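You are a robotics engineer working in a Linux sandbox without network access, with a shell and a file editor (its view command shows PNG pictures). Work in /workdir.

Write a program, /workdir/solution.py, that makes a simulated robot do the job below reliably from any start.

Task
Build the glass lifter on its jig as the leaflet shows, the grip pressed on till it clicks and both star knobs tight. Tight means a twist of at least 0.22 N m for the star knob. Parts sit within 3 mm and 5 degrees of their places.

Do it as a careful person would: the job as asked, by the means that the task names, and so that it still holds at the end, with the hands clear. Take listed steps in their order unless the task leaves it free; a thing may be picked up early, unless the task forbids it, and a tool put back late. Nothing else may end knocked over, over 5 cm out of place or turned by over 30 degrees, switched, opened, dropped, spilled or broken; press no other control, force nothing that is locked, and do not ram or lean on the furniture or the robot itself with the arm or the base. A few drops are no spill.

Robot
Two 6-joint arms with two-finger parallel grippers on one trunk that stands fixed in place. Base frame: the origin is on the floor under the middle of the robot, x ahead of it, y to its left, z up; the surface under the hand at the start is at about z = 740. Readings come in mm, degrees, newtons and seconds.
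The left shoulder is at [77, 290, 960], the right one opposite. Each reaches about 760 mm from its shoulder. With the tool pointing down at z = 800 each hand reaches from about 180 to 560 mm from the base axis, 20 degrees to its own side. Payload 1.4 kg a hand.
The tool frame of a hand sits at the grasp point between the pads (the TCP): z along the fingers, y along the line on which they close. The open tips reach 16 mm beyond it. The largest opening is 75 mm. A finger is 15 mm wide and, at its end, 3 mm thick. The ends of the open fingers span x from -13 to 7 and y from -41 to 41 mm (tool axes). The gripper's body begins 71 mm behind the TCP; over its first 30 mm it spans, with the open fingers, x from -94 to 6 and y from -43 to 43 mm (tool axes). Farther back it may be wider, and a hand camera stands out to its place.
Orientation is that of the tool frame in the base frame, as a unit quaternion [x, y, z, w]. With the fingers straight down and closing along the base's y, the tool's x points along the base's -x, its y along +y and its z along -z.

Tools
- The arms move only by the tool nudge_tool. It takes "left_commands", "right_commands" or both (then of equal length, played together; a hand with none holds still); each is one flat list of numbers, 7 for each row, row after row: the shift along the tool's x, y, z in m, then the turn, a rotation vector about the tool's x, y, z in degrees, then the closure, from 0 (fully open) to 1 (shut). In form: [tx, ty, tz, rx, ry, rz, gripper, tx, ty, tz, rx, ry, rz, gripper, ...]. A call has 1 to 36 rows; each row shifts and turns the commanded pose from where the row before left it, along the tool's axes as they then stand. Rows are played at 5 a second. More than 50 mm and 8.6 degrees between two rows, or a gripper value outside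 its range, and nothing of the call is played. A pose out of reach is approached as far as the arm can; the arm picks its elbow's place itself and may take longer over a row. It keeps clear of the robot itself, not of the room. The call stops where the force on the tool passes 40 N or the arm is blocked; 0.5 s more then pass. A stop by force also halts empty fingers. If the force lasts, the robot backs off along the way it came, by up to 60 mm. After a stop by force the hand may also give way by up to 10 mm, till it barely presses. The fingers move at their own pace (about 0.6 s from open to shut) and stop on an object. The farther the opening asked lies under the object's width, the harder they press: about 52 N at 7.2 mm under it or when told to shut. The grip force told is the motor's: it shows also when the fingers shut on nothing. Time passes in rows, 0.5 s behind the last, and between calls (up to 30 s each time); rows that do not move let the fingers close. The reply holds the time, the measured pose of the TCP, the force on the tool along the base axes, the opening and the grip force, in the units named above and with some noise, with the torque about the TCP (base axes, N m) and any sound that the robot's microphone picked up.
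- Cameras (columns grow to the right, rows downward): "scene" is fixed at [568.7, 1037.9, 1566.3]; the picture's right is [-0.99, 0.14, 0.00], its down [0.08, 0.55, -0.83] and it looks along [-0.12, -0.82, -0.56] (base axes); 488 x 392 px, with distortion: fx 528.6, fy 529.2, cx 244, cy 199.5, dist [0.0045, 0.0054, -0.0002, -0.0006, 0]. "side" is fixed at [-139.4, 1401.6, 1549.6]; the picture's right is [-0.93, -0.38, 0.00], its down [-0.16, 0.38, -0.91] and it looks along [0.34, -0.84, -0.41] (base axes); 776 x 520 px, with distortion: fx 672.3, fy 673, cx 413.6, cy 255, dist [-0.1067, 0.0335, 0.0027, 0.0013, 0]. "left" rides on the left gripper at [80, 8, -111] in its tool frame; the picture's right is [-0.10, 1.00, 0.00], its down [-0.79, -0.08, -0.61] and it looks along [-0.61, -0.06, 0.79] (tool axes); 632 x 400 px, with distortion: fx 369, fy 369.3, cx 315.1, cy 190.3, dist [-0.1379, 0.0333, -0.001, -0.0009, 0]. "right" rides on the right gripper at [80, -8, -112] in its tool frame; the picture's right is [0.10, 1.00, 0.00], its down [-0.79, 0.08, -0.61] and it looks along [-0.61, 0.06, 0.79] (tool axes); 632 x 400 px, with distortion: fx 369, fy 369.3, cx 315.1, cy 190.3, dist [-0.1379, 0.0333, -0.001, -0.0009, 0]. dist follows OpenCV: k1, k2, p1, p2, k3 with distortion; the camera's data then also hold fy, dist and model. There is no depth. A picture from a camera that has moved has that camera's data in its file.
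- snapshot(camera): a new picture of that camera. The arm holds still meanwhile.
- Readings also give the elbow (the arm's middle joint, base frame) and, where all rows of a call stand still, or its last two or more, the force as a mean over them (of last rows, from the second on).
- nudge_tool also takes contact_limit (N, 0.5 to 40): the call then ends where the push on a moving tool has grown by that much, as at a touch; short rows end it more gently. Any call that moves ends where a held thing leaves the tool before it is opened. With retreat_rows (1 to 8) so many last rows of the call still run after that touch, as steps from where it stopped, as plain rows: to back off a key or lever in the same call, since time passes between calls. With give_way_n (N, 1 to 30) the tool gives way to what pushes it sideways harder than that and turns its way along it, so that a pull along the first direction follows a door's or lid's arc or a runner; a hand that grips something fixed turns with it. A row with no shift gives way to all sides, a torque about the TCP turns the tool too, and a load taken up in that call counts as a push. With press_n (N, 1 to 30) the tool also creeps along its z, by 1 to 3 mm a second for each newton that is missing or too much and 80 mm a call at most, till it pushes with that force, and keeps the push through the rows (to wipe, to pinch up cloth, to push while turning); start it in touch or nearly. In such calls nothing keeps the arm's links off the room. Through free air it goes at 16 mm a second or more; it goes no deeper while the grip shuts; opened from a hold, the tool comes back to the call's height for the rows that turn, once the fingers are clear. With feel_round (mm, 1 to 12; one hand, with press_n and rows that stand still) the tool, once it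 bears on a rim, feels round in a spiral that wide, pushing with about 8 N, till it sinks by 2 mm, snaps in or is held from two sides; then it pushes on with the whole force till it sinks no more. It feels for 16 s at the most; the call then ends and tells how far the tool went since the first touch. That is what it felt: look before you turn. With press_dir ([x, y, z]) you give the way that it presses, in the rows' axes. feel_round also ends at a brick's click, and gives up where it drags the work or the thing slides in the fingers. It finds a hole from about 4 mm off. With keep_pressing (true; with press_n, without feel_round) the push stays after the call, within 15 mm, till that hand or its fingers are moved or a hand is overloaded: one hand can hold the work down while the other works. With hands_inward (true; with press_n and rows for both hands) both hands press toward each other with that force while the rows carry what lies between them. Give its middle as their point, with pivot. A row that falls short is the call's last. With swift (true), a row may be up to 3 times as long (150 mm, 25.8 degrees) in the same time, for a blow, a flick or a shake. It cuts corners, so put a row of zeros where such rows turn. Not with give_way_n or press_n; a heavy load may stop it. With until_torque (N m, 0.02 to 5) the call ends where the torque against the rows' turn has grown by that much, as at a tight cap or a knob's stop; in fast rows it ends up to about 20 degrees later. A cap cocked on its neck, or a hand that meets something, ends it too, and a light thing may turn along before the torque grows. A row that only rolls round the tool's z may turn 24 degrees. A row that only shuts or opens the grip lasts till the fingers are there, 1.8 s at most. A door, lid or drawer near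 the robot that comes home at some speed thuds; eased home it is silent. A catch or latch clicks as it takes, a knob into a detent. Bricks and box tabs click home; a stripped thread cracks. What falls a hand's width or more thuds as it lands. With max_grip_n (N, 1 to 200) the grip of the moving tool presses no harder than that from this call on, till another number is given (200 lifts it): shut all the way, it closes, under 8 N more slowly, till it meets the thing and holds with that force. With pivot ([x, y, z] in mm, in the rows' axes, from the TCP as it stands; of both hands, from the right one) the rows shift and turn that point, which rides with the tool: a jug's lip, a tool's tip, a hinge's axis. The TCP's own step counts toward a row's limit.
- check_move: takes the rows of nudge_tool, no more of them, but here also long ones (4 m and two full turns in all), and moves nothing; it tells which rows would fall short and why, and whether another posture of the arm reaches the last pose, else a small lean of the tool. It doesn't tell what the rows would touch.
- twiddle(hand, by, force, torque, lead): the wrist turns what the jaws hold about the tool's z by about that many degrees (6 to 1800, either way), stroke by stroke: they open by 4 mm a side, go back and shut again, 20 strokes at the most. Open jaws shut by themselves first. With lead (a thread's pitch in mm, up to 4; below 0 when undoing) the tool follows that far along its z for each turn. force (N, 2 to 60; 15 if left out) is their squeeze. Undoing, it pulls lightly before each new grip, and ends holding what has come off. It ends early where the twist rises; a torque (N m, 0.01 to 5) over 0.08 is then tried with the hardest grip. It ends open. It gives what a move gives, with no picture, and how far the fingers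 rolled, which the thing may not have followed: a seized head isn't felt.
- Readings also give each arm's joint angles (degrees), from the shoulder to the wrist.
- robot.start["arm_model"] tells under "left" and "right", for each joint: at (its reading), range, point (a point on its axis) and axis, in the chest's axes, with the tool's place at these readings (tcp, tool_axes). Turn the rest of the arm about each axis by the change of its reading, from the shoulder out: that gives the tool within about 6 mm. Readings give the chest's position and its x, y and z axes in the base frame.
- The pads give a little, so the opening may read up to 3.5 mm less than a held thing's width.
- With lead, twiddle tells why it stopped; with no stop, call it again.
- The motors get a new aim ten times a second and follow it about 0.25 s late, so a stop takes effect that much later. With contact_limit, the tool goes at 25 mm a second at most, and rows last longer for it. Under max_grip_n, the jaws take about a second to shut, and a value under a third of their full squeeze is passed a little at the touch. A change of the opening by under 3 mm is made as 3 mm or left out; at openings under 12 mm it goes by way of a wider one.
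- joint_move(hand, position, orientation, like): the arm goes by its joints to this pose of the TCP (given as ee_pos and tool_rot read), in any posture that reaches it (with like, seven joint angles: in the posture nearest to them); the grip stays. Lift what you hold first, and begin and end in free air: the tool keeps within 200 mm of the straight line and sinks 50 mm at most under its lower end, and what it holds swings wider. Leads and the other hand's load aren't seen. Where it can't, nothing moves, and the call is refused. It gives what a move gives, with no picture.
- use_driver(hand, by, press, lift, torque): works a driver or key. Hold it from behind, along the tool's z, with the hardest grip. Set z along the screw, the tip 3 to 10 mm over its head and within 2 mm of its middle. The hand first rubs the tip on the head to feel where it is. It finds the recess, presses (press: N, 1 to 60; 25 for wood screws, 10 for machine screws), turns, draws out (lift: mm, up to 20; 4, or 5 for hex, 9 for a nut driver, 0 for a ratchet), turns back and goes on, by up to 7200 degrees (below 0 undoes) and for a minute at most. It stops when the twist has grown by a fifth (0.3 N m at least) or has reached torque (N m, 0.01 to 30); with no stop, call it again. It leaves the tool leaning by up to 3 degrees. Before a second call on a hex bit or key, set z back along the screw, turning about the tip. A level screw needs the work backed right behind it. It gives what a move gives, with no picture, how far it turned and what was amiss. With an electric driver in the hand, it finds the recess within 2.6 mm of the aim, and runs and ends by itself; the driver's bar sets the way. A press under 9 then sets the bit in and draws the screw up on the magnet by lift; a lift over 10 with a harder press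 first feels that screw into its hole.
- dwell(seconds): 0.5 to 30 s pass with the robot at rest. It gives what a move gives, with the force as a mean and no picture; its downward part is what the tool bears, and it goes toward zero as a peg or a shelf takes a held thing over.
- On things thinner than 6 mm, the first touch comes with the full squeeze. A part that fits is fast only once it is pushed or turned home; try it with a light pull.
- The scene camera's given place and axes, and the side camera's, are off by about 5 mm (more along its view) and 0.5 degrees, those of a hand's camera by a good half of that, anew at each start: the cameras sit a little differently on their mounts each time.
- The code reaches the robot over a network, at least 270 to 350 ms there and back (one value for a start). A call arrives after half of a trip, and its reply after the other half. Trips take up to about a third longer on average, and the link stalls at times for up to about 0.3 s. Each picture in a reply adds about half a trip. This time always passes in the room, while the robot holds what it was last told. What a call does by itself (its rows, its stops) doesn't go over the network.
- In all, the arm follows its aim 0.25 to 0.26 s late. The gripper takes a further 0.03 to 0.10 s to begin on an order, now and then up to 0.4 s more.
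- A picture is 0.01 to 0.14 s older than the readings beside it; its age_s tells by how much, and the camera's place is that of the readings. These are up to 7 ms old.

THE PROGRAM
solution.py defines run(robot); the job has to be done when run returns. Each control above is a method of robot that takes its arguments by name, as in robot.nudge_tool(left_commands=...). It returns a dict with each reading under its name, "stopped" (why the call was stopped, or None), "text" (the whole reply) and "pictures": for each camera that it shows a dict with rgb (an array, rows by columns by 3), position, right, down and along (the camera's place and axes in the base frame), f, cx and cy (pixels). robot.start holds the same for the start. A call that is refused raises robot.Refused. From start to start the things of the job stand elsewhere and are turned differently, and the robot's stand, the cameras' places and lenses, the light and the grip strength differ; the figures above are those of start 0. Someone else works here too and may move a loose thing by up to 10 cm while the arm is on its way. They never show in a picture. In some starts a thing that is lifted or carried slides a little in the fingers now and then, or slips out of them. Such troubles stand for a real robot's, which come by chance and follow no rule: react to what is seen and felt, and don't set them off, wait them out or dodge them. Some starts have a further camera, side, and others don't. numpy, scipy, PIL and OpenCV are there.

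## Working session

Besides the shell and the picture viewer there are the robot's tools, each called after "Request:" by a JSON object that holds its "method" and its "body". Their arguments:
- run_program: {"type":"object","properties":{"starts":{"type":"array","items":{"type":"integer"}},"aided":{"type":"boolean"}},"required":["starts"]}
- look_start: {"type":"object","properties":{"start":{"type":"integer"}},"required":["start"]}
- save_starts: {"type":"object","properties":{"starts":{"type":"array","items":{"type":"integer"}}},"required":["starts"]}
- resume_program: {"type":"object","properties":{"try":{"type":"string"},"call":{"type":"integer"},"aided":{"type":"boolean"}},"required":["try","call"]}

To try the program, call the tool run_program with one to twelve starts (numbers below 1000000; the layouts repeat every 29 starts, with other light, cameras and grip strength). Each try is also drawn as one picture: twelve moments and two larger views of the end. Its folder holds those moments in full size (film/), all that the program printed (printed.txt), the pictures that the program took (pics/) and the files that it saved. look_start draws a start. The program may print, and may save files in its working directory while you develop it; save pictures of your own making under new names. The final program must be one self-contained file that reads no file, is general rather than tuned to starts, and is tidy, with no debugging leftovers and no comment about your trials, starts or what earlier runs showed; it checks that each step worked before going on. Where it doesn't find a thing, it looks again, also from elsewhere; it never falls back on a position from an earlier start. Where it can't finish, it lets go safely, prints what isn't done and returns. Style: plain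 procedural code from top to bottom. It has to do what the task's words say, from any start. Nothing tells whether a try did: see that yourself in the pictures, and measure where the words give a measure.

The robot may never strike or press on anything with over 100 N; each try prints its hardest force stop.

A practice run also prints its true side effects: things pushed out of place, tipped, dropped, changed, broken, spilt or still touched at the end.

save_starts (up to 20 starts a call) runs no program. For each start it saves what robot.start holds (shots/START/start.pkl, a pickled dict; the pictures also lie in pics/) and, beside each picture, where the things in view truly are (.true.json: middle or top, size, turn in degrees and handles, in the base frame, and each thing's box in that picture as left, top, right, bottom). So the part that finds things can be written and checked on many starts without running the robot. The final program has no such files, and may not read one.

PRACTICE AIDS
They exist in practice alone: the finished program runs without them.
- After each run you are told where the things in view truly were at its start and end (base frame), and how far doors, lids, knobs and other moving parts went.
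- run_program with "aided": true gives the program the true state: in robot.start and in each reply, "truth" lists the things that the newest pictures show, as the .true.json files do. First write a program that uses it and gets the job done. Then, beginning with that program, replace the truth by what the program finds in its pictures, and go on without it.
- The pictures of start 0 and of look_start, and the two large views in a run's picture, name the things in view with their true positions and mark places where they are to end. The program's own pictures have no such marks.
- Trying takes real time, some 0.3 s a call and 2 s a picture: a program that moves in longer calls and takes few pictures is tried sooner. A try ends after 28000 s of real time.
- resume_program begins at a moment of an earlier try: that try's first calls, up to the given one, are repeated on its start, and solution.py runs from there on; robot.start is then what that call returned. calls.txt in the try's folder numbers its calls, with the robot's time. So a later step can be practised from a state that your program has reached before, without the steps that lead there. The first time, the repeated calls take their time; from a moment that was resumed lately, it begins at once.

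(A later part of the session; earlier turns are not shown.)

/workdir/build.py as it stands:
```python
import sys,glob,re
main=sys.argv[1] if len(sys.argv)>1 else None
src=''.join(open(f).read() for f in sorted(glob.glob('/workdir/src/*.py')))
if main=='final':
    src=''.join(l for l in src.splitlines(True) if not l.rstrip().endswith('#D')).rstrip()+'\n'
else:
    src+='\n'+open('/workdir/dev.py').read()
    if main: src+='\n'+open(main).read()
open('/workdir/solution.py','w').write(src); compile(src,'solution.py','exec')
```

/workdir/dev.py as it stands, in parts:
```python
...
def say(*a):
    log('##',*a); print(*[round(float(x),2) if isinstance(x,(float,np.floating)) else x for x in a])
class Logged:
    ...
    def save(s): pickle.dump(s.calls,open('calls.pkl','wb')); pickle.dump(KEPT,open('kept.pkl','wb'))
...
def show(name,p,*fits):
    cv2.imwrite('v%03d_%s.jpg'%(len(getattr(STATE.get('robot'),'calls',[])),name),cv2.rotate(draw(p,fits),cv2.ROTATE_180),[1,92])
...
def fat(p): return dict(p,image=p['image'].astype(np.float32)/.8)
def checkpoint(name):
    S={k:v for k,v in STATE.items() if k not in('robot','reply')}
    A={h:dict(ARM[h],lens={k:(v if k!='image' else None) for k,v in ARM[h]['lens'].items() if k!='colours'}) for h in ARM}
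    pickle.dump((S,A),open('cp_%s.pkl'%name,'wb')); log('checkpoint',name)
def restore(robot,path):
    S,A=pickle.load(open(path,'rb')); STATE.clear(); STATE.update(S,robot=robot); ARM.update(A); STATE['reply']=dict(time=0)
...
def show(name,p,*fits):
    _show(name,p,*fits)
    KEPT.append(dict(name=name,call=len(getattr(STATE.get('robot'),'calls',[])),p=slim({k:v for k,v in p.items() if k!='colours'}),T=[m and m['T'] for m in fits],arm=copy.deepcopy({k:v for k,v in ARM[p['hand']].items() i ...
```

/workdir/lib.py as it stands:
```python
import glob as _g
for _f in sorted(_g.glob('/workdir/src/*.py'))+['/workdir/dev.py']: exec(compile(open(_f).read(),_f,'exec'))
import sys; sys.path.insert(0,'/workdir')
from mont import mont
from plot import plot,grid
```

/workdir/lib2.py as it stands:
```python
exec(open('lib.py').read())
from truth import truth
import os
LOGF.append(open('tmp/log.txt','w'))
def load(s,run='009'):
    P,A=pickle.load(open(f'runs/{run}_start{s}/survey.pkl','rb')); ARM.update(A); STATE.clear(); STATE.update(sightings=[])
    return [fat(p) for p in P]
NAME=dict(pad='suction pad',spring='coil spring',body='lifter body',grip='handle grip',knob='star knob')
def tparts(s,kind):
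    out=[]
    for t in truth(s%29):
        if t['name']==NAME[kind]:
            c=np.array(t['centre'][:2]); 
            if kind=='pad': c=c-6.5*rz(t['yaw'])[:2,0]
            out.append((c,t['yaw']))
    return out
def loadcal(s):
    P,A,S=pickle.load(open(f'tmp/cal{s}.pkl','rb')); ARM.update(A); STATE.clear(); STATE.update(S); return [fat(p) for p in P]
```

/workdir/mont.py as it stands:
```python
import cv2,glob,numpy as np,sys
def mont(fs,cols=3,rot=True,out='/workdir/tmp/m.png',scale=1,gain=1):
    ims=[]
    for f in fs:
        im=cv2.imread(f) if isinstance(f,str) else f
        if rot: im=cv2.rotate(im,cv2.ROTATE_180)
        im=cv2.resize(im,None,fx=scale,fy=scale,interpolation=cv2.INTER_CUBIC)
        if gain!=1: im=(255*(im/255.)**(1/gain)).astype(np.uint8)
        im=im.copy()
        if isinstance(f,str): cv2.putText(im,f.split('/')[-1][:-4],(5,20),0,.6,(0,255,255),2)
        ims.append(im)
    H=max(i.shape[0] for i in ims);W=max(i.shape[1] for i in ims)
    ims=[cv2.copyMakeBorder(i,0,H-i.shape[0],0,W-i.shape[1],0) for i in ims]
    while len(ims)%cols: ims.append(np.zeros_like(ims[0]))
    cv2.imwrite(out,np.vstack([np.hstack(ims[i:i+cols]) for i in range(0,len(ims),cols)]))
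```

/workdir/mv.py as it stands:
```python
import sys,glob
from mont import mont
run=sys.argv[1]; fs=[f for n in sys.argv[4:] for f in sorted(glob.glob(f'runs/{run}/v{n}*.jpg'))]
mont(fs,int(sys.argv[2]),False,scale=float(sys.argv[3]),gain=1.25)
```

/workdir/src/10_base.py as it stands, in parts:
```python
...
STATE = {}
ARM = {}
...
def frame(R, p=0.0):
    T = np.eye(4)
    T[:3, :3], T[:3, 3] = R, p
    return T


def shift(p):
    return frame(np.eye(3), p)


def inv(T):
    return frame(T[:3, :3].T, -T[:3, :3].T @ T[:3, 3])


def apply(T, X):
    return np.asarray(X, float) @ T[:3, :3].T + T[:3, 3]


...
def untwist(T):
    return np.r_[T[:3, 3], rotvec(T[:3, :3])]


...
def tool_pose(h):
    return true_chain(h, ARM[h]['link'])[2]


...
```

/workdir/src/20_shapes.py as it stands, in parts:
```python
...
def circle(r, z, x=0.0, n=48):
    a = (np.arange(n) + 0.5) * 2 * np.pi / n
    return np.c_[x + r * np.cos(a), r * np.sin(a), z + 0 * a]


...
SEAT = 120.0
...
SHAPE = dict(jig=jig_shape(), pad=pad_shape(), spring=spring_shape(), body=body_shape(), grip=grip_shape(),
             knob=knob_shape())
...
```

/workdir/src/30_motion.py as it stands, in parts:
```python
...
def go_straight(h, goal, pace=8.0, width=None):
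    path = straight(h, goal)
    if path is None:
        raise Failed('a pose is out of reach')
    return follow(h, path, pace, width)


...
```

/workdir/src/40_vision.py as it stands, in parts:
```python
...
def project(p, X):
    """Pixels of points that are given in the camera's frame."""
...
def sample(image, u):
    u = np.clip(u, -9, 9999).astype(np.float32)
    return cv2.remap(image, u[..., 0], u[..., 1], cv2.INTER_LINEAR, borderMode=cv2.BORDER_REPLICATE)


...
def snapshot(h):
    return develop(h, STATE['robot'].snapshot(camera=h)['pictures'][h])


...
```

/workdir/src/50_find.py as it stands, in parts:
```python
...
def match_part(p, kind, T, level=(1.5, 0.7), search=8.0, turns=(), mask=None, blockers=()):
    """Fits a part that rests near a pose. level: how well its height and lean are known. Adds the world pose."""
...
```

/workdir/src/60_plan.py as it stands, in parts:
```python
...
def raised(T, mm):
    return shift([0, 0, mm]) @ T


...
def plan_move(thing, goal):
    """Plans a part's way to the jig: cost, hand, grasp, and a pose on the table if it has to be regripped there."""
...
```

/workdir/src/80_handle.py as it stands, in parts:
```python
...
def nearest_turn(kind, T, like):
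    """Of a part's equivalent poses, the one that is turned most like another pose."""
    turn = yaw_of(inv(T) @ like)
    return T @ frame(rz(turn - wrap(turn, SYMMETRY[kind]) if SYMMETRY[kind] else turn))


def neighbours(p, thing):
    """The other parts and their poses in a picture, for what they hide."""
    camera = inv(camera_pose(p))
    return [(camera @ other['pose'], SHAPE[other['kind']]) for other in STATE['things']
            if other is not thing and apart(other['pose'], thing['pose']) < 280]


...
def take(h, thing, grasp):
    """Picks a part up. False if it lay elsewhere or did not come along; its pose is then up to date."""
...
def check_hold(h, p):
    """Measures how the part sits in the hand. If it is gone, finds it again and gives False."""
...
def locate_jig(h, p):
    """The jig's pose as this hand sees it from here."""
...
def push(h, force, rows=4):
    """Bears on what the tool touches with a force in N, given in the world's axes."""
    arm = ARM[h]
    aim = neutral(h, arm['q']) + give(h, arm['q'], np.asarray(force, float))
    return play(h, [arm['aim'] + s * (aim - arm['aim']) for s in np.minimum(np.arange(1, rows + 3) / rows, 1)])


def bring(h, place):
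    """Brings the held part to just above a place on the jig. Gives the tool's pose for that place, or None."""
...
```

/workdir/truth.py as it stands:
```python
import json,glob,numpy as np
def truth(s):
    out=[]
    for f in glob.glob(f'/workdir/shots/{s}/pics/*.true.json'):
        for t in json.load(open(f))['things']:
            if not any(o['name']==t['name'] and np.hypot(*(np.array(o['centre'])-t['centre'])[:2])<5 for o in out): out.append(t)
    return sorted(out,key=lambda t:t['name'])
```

Request:
{"method": "resume_program", "body": {"try": "013_start9", "call": 214}}

```text
start 9: the program ran to its end; ended at 670 s after 79 calls; force stops 0; side effects: lift grip is still touched; picture: runs/015_start9/film.png
truly, at the start (base frame, mm): suction pad middle [558.0, 256.0, 763.0], turned -26.0 degrees; coil spring middle [389.0, 149.0, 747.0], turned 81.0 degrees; suction pad middle [264.0, -448.0, 763.0], turned -58.0 degrees; coil spring middle [413.0, -381.0, 747.0], turned -139.0 degrees; lifter body middle [270.0, -148.0, 766.0], turned -91.0 degrees; handle grip middle [473.0, -312.0, 747.0], turned -100.0 degrees; star knob middle [338.0, 235.0, 749.0], turned -109.0 degrees; star knob middle [506.0, -439.0, 749.0], turned -92.0 degrees; leaflet middle [611.0, -128.0, 873.0], turned -91.0 degrees
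truly, at the end (base frame, mm): suction pad middle [405.0, 47.0, 775.0], turned 90.0 degrees; coil spring middle [389.0, 149.0, 747.0], turned 81.0 degrees; suction pad middle [405.0, -207.0, 775.0], turned -90.0 degrees; lifter body middle [405.0, -80.0, 785.0], turned -90.0 degrees; handle grip middle [403.0, -85.0, 826.0], turned -91.0 degrees; star knob middle [338.0, 235.0, 749.0], turned -109.0 degrees; star knob middle [506.0, -439.0, 749.0], turned -92.0 degrees; leaflet middle [611.0, -128.0, 873.0], turned -91.0 degrees
axes [-0.02  1.    0.01]
4 3 [ 4.06  2.67 54.25] [ 4.32  1.61 50.31] [ 5.1   2.24 50.02 -0.26 -0.09  0.03] [0.7, -0.5, 3.6]
2 3 [ 1.96  3.09 52.91] [ 2.81  1.88 50.56] [ 2.54  2.21 50.   -0.37 -0.23  0.06] [-0.2, 0.5, 2.9]
1 3 [ 1.23  2.82 54.36] [ 2.19  0.91 50.36] [ 3.02  1.7  49.9  -0.34 -0.18 -0.19] [0.2, 0.3, 3.7]
0 3 [-0.11  2.92 54.64] [-0.43  3.03 48.9 ] [ 0.04  3.81 48.59 -0.47 -0.24 -0.18] [-0.3, 0.1, 3.6]
-1 3 [-2.39  2.3  54.18] [-3.44  1.49 50.75] [-2.66  2.72 50.49 -1.29  0.7  -0.21] [-0.2, -0.2, 2.7]
-2 3 [-1.72  2.97 53.21] [-1.61  2.58 49.44] [-1.38  3.29 49.25 -0.77 -0.45 -0.34] [0.9, 0.8, 5.5]
-3 3 [-2.54  2.72 52.42] [-2.52  2.65 49.38] [-2.44  3.1  49.25 -0.71 -0.38 -0.25] [0.3, 0.2, 5.9]
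-5 3 [-5.06  2.98 54.24] [-4.66  2.32 49.13] [-5.23  2.83 49.19 -0.5   0.12 -1.05] [-0.1, 0.7, 5.5]
```

```bash
cd /workdir && cat > t20.py <<'E'
exec(open('lib2.py').read())
ims=[]
K=pickle.load(open(f'runs/015_start9/kept.pkl','rb'))
for k in K[2:]:
        im=cv2.rotate((255*(k['p']['image']/255.)**0.6).astype(np.uint8)[...,::-1],cv2.ROTATE_180)
        a=im[310:400,245:375]; b=im[100:190,265:395]
        ims.append(cv2.resize(np.vstack([b,a]),None,fx=3,fy=3,interpolation=cv2.INTER_CUBIC))
cv2.imwrite('tmp/m.png',np.vstack([np.hstack(ims[:4]),np.hstack(ims[4:])]))
E
python t20.py
```

```text
(no output)
```

View /workdir/tmp/m.png

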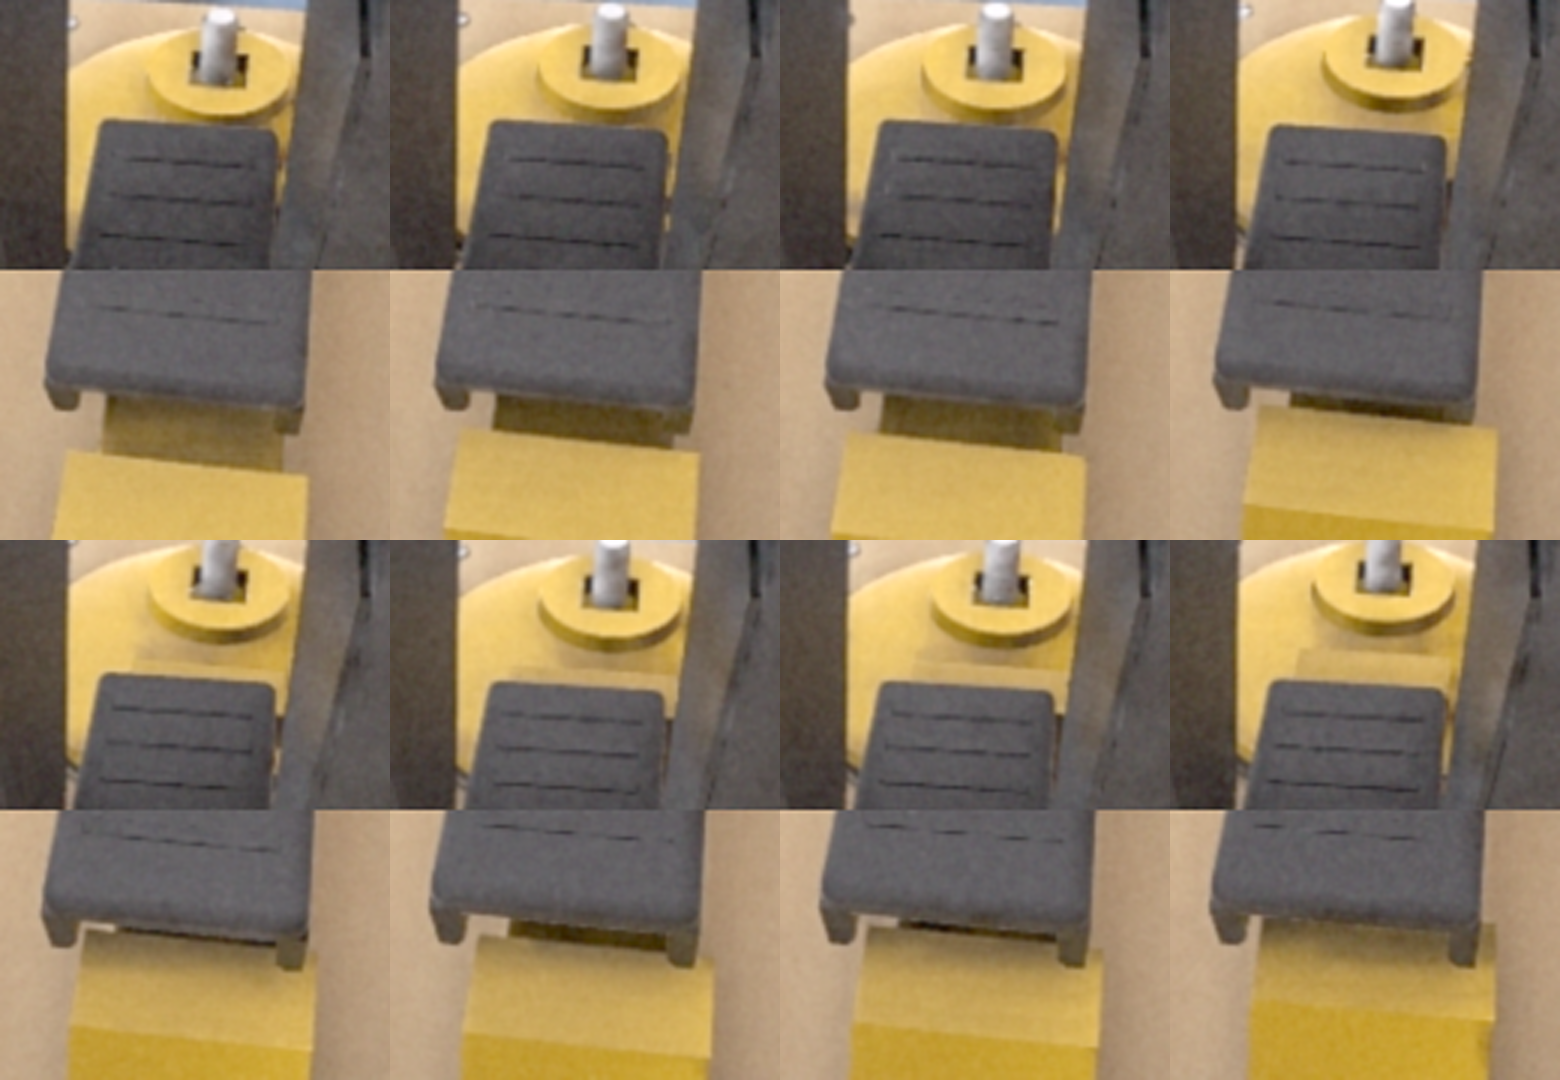

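```bash
cd /workdir && grep closed runs/012_start9/log.txt; cat > m_b.py <<'E'
def run(robot):
    robot=Logged(robot); restore(robot,'/workdir/runs/014_start9/cp_grip.pkl')
    try:
        h='right'; arm=ARM[h]; body=[t for t in STATE['things'] if t['kind']=='body'][0]; t=[t for t in STATE['things'] if t['kind']=='grip'][0]
        t['mounted']=body['mounted']@shift([0,0,40.4]); t['pose']=STATE['jig']@t['mounted']
        p=snapshot(h); J=locate_jig(h,p)
        B=nearest_turn('grip',J@body['mounted'],t['pose']); T=tool_pose(h)
        goal=frame(T[:3,:3],apply(B,[0,0,54.4]))@shift([0,0,-16])
        go_straight(h,raised(goal,12),4,6.0); go_straight(h,goal,2.5)
        for f in (4,8,12,16,20,25,30):
            r=push(h,[0,0,-f]); p=snapshot(h); J=locate_jig(h,p)
            say('push',f,apply(inv(J@body['mounted'])@tool_pose(h),[0,0,16]),r[h+'_force'],[k for k in r if 'sound' in k or 'heard' in k])
        push(h,[0,0,0],2); go_straight(h,raised(goal,45),6,45.0)
        p=snapshot(h); J=locate_jig(h,p)
        m=match_part(p,'grip',t['pose'],(3,2),5,(),None,neighbours(p,t)); show('placed',p,m)
        say(untwist(inv(J@body['mounted'])@m['pose']),m['score'])
        checkpoint('clicked')
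        t=min([t for t in STATE['things'] if t['kind']=='knob'],key=lambda t:t['pose'][1,3]); place=shift([-SEAT,0,43])
        for attempt in range(4):
            c,h,g,stop=plan_move(t,STATE['jig']@place); say('plan',c,h,stop is not None)
            if take(h,t,g): break
        arm=ARM[h]; goal=bring(h,place); pt=arm['in hand'][:3,3]; say(arm['q'],arm['width'],arm['in hand'])
        checkpoint('knobready')
        go_straight(h,raised(goal,-3),2.0)
        for f in (3,6):
            r=push(h,[0,0,-f]); p=snapshot(h); check_hold(h,p); J=locate_jig(h,p); say(untwist(inv(J)@tool_pose(h)@arm['in hand']),r[h+'_force'])
        checkpoint('knobon')
    except Exception: say(traceback.format_exc()[-700:])
    robot.save()
E
python build.py m_b.py && echo built
```

```text
 37  134.4 left closed 11.4 error [ 0.21  0.04 -0.85 -0.22  0.25 -0.25] after [ 0.37 -0.03 -0.8  -0.21  0.26 -0.27]
 74  213.4 right closed 11.4 error [ 0.19  0.68  0.55  0.04  0.2  -0.77] after [ 0.18  0.51  0.49  0.08  0.21 -0.77]
135  359.0 right closed 24.1 error [ 0.9   0.19 -0.06  0.09  0.18 -0.02] after [ 0.87  0.19  0.09  0.09  0.18 -0.02]
168  430.7 right closed 21.6 error [ 0.18 -0.03  0.34 -0.16  0.44  0.05] after [ 0.18 -0.04  0.33 -0.15  0.44  0.05]
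built
```

Request:
{"method": "resume_program", "body": {"try": "014_start9", "call": 243}}

```text
start 9: the program ran to its end; ended at 667 s after 52 calls; force stops 0; side effects: lift knob1 is still touched; picture: runs/016_start9/film.png
truly, at the start (base frame, mm): suction pad middle [558.0, 256.0, 763.0], turned -26.0 degrees; coil spring middle [389.0, 149.0, 747.0], turned 81.0 degrees; suction pad middle [264.0, -448.0, 763.0], turned -58.0 degrees; coil spring middle [413.0, -381.0, 747.0], turned -139.0 degrees; lifter body middle [270.0, -148.0, 766.0], turned -91.0 degrees; handle grip middle [473.0, -312.0, 747.0], turned -100.0 degrees; star knob middle [338.0, 235.0, 749.0], turned -109.0 degrees; star knob middle [506.0, -439.0, 749.0], turned -92.0 degrees; leaflet middle [611.0, -128.0, 873.0], turned -91.0 degrees
truly, at the end (base frame, mm): suction pad middle [405.0, 47.0, 775.0], turned 90.0 degrees; coil spring middle [389.0, 149.0, 747.0], turned 81.0 degrees; suction pad middle [405.0, -206.0, 776.0], turned -90.0 degrees; lifter body middle [405.0, -80.0, 786.0], turned -90.0 degrees; handle grip middle [405.0, -80.0, 806.0], turned -90.0 degrees; star knob middle [338.0, 235.0, 749.0], turned -109.0 degrees; star knob middle [405.0, -199.0, 802.0], turned -141.0 degrees; leaflet middle [611.0, -128.0, 873.0], turned -91.0 degrees
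push 4 [ 1.18  0.49 55.22] [0.8, -0.5, 1.9] []
push 8 [ 1.16  0.48 55.14] [-0.6, 0.9, 5.4] []
push 12 [ 1.16  0.49 54.98] [0.8, 0.1, 11.0] []
push 16 [ 1.12  0.5  54.91] [0.3, 1.1, 14.7] []
push 20 [ 1.08  0.52 54.82] [-0.4, 0.5, 17.1] []
push 25 [ 0.95  0.68 54.22] [-0.2, -0.2, 21.4] []
push 30 [ 1.21  0.28 53.65] [-0.5, -0.4, 26.5] ['heard']
[-1.74  0.01 41.08  0.15 -0.06 -0.1 ] 0.98
plan 0.21 right False
[ 12.6   50.65 -17.04 -18.11   3.79 -15.69] 40.5 [[-0.29 -0.96  0.03 -5.13]
 [-0.96  0.29 -0.01  0.62]
 [ 0.01 -0.03 -1.   23.05]
 [ 0.    0.    0.    1.  ]]
[-120.59   -3.02   35.95   -1.27   -4.91 -166.21] [-0.2, -0.2, 1.3]
[-120.53   -2.67   36.31   -1.37   -3.98 -166.53] [-0.1, -0.7, 4.1]
```

```bash
cd /workdir && ls runs/016_start9 | grep jpg | tr '\n' ' '; grep -v "follow miss\|pulse" runs/016_start9/log.txt | cut -c1-160 | sed -n '14,60p'; python - <<'E'
import pickle
C=pickle.load(open('runs/016_start9/calls.pkl','rb'))
print([(i,c[2]['heard']) for i,c in enumerate(C) if 'heard' in c[2]])
E
python mv.py 016_start9 3 0.55 020_p 02\*take 03\*_j 04\*_j 05\*_j
```

```text
v001_jig.jpg v005_jig.jpg v007_jig.jpg v009_jig.jpg v011_jig.jpg v013_jig.jpg v015_jig.jpg v017_jig.jpg v020_jig.jpg v020_placed.jpg v022_take_knob.jpg v024_recheck.jpg v024_take_knob.jpg v030_held.jpg v032_held.jpg v032_jig.jpg v035_held.jpg v035_jig.jpg v046_held.jpg v046_jig.jpg v050_held.jpg v050_jig.jpg v052_held.jpg v052_jig.jpg  16  584.1    reply nudge_tool ['heard: snap']
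 17  586.8 right jig [ 0.35  4.38 -4.09  0.48 -0.2  -0.13] 0.85 133
 17  586.8 ## push 30 [ 1.21  0.28 53.65] [-0.5, -0.4, 26.5] ['heard']
 20  592.7 right jig [ 2.75  2.06 -1.11  0.22 -0.42 -0.06] 0.91 302
 20  592.7 ## [-1.74  0.01 41.08  0.15 -0.06 -0.1 ] 0.98
 20  592.7 checkpoint clicked
 20  592.7 ## plan 0.21 right False
 20  592.7 right route 3 9.0
 22  599.5 right take knob [-0.99  3.88  0.95  0.12 -0.31 -1.45] 0.77 69
 24  602.8 recheck failed knob 0.6 56
 24  602.8 right take knob [-0.89 -0.21  1.08  0.27 -0.16 -0.65] 0.62 58
 28  612.1 right closed 40.5 error [-0.04  0.67  0.38  0.21 -0.12  0.06] after [-0.04  0.67  0.38  0.21 -0.12  0.07]
 30  615.0 right held knob 40.5 [-3.08  0.33  2.53 -0.17 -1.04 -0.86] 0.77 51
 30  615.0 right best turn 0.05
 30  615.0 right route 1 -0.08
 32  622.2 right held knob 40.5 [  4.71  -0.25  -4.58  -0.6  -14.02   1.22] 0.72 39
 32  622.2 right jig [-1.19  0.06 -2.   -0.36  0.58 -0.11] 0.84 377
 32  622.2 right bring 8 goal moved [-2.8  -0.3   6.4   1.16 13.67 -1.03]
 35  632.3 right held knob 40.5 [-1.66  0.1   2.43  0.07  4.47 -1.09] 0.68 40
 35  632.3 right jig [ 0.72  1.12 -0.05 -0.36  0.31  0.18] 0.94 317
 35  632.3 right bring 5 goal moved [ 2.62  1.51 -3.57 -0.27 -4.49  0.75]
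 46  648.0 right held knob 40.5 [-2.75  0.18  3.85  0.35  8.73 -1.94] 0.7 47
 46  648.0 right jig [ 0.88  1.53 -1.   -0.19  0.37  0.08] 0.94 318
 46  648.0 right bring None goal moved [ 3.58  0.15 -2.53 -0.29 -8.55  2.04]
 46  648.0 right ready [  1.05   0.4    2.46   0.46 -13.17  -1.29]
 46  648.0 ## [ 12.6   50.65 -17.04 -18.11   3.79 -15.69] 40.5 [[-0.29 -0.96  0.03 -5.13]
 [-0.96  0.29 -0.01  0.62]
 [ 0.01 -0.03 -1.   23.05]
 [ 0.    0.    0.    1.  ]]
 46  648.0 checkpoint knobready
 50  663.1 right held knob 40.5 [-1.18 -0.1   2.17  0.15 -2.15  1.1 ] 0.69 51
 50  663.1 right jig [1.04 0.2  0.1  0.22 0.3  0.12] 0.77 234
 50  663.1 ## [-120.59   -3.02   35.95   -1.27   -4.91 -166.21] [-0.2, -0.2, 1.3]
 52  666.0 right held knob 40.5 [ 0.15  0.11 -0.45  0.18  0.58  0.31] 0.71 51
 52  666.0 right jig [ 1.12 -0.32  0.04  0.07  0.3   0.1 ] 0.76 232
 52  666.0 ## [-120.53   -2.67   36.31   -1.37   -3.98 -166.53] [-0.1, -0.7, 4.1]
 52  666.0 checkpoint knobon
[(15, 'snap')]
```

View /workdir/tmp/m.png

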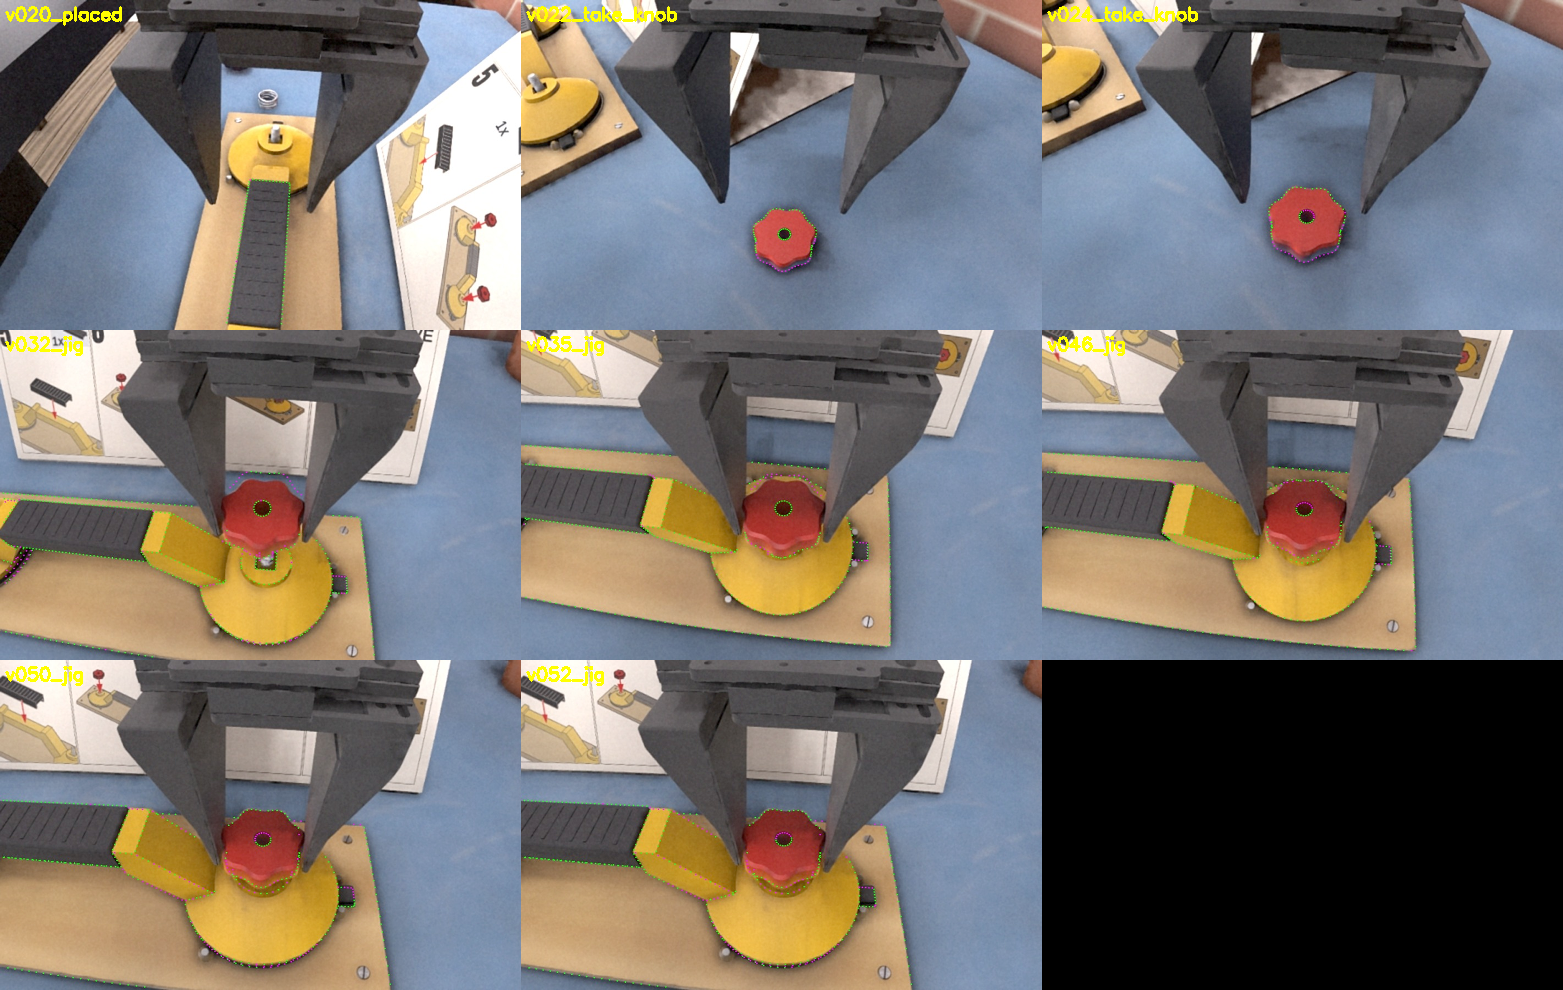

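```bash
cd /workdir && cat > t20.py <<'E'
exec(open('lib2.py').read())
ims=[]
def crop(k,j,half=50,s=4):
    p=k['p']; c=project(p,apply(k['T'][j],[0,0,10])); x,y=c.round().astype(int)
    im=(255*(p['image']/255.)**0.6).astype(np.uint8)[...,::-1]
    im=cv2.copyMakeBorder(im,half,half,half,half,0)[y:y+2*half,x:x+2*half]
    return cv2.rotate(cv2.resize(im,None,fx=s,fy=s,interpolation=cv2.INTER_CUBIC),cv2.ROTATE_180)
K=pickle.load(open(f'runs/016_start9/kept.pkl','rb'))
ims=[crop(k,0,65,3) for k in K if (k['call'],k['name']) in ((22,'take_knob'),(24,'take_knob'),(30,'held'),(32,'held'))]
K=pickle.load(open(f'runs/012_start9/kept.pkl','rb'))
ims+=[crop(k,0,39,5) for k in K if (k['call'],k['name']) in ((104,'recheck'),(133,'take_spring'),(137,'held'),(140,'held'))]
cv2.imwrite('tmp/m.png',np.vstack([np.hstack(ims[:4]),np.hstack(ims[4:])]))
E
python t20.py; cat shape.py | head -60
```

```text
from scipy.spatial import ConvexHull
def unit(v): return v/(np.linalg.norm(v,axis=-1,keepdims=True)+1e-12)
def lines(A,B,out,kind,weight,n1,n2,crease,step):
    """Sample rows along segments: point, direction, outward, kind, weight, the two face normals, crease kind."""
    A,B=np.atleast_2d(A).astype(float),np.atleast_2d(B).astype(float)
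    n=np.maximum(1,np.round(np.linalg.norm(B-A,axis=1)/step-.13)).astype(int); i=np.repeat(np.arange(len(A)),n)
    s=(np.arange(len(i))-np.repeat(np.cumsum(n)-n,n)+.5)/n[i]
    wide=lambda v,k:np.broadcast_to(np.asarray(v,float).reshape(-1,k),(len(A),k))[i]
    return np.c_[A[i]+s[:,None]*(B-A)[i],unit(B-A)[i],unit(wide(out,3)),wide(kind,1),wide(weight,1),wide(n1,3),wide(n2,3),wide(crease,1)]
def circle(r,z,x=0,n=48):
    a=(np.arange(n)+.5)*2*np.pi/n
    return np.c_[x+r*np.cos(a),r*np.sin(a),z+0*a]
def oblong(x0,x1,w,z): return np.array([[x1,w,z],[x0,w,z],[x0,-w,z],[x1,-w,z]],float)
def loft(rings,kind,weight=1.0,step=3.0,crease=.4,core=None):
    """A solid drawn through a stack of outlines: its edges, corners and bounding planes."""
    R=np.array(rings,float); N=np.roll(R,-1,1); axis=R[-1].mean(0)-R[0].mean(0)
    cap=unit(np.cross(R[0]-R[0].mean(0),N[0]-R[0].mean(0)).sum(0)); turn=np.sign(cap@axis); cap=cap*turn
    F=turn*unit(np.cross(N[1:]-R[:-1],R[1:]-N[:-1])); caps=np.tile(cap,(1,R.shape[1],1)); bands=np.concatenate([-caps,F,caps])
    A,B,n1,n2=(np.vstack([a.reshape(-1,3),b.reshape(-1,3)]) for a,b in((R,R[:-1]),(N,R[1:]),(bands[:-1],F),(bands[1:],np.roll(F,1,1))))
    sharp=((n1*n2).sum(1)<.8)*crease
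    V=R.reshape(-1,3); planes=np.unique(ConvexHull(V if core is None else np.vstack(core)).equations.round(5),axis=0)
    return dict(edges=lines(A,B,n1+n2,kind,weight,n1,n2,sharp,step),corners=[V],planes=[planes])
def mark(ring,kind,weight=1.0,step=3.0,keep=slice(None)):
    """A level outline drawn on a surface."""
    B=np.roll(ring,-1,0); up=[0,0,1.0]
    return dict(edges=lines(ring[keep],B[keep],np.cross(B-ring,up)[keep],kind,weight,up,up,-1,step),corners=[],planes=[])
def join(*parts): return dict(edges=np.vstack([s['edges'] for s in parts]),corners=sum((s['corners'] for s in parts),[]),planes=sum((s['planes'] for s in parts),[]))
def moved(T,s):
    E=s['edges'].copy(); R=T[:3,:3]
    for k in(0,3,6,11,14): E[:,k:k+3]=E[:,k:k+3]@R.T
    E[:,:3]+=T[:3,3]
    return dict(edges=E,corners=[apply(T,V) for V in s['corners']],planes=[P@inv(T) for P in s['planes']])
def crossings(s,X,eye,inset=.35):
    """For each point: is a solid in front of it, and is one behind it, as seen from the eye?"""
    front,back=np.zeros(len(X),bool),np.zeros(len(X),bool)
    for P in s['planes']:
        at=P[:,:3]@eye+P[:,3]+inset; rate=(X-eye)@P[:,:3].T; t=-at/np.where(rate==0,1e-12,rate)
        enter=np.where(rate<0,t,0).max(1); hit=enter<np.where(rate>=0,t,9).min(1)
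        front|=hit&(enter<1); back|=hit&(enter>=1)
    return front,back
def outline(s,eye):
    """The edges of a shape that show from the eye."""
    E=s['edges']; v=unit(eye-E[:,:3]); f1,f2=(v*E[:,11:14]).sum(1),(v*E[:,14:17]).sum(1)
    rim=f1*f2<0; idx=np.flatnonzero((rim|((np.minimum(f1,f2)>.15)&(E[:,17]!=0)))&(np.abs((v*E[:,3:6]).sum(1))<.95))
    E,rim=E[idx].copy(),rim[idx]; front,back=crossings(s,E[:,:3],eye)
    inner=(E[:,17]>=0)&(back|~rim); E[inner,9]=ANY; E[inner,10]*=np.where(rim,.4,E[:,17])[inner]
    E[:,17]=idx
    return E[~front]
def model_of(s): return lambda eye:outline(s,eye)
```

View /workdir/tmp/m.png

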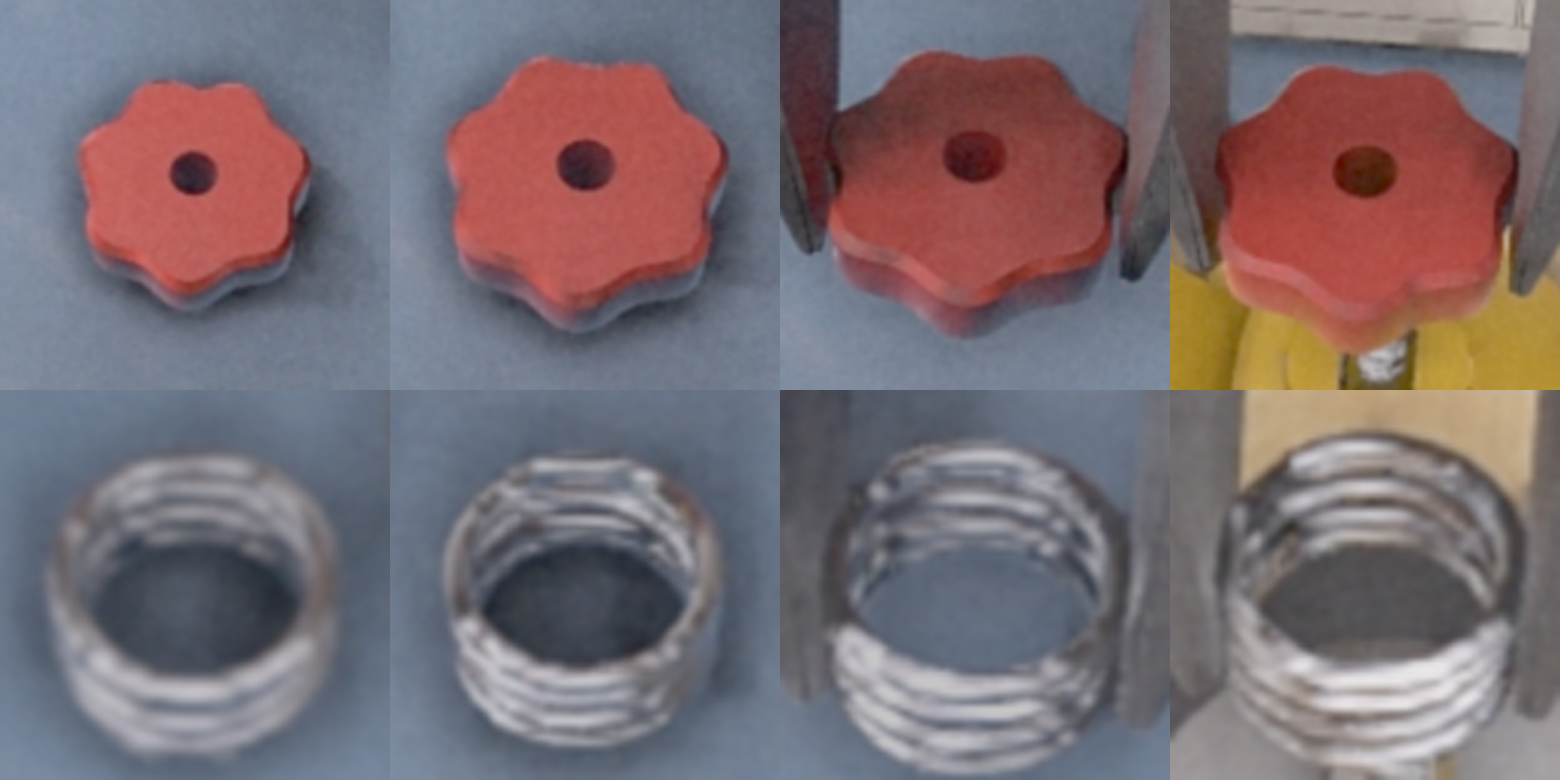

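```bash
cd /workdir && cat > t21.py <<'E'
exec(open('lib2.py').read())
print([(t['name'],t['size']) for t in truth(9)])
K=pickle.load(open(f'runs/016_start9/kept.pkl','rb')); ims=[]
for k in K:
    if (k['call'],k['name']) in ((22,'take_knob'),(24,'take_knob'),(30,'held'),(32,'held')):
        p=fat(k['p']); T=k['T'][0]
        g=np.arange(-26,26,0.13); X=np.dstack([*np.meshgrid(g,g),np.full((len(g),)*2,18.)])
        im=sample(p['image'],project(p,apply(T,X))); im=(255*(im.clip(0,255)/255)**.7).astype(np.uint8)[...,::-1].copy()
        E=SHAPE['knob']['edges']; C=SHAPE['knob']['corners'][0]; eye=inv(T)[:3,3]
        for c in np.vstack([C,circle(3.9,18)]):
            q=eye+(c-eye)*(18-eye[2])/(c[2]-eye[2]); cv2.circle(im,tuple(((q[:2]+26)/.13).round().astype(int).tolist()),1,(0,255,0),-1)
        ims.append(im)
cv2.imwrite('tmp/m.png',np.hstack(ims))
E
python t21.py
```

```text
[('coil spring', [25.0, 25.0, 14.0]), ('coil spring', [25.0, 25.0, 14.0]), ('handle grip', [99.0, 29.0, 14.0]), ('leaflet', [420.0, 193.0, 265.0]), ('lifter body', [332.0, 92.0, 52.0]), ('star knob', [42.0, 41.0, 18.0]), ('star knob', [42.0, 41.0, 18.0]), ('suction pad', [103.0, 90.0, 47.0]), ('suction pad', [103.0, 90.0, 47.0])]
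```

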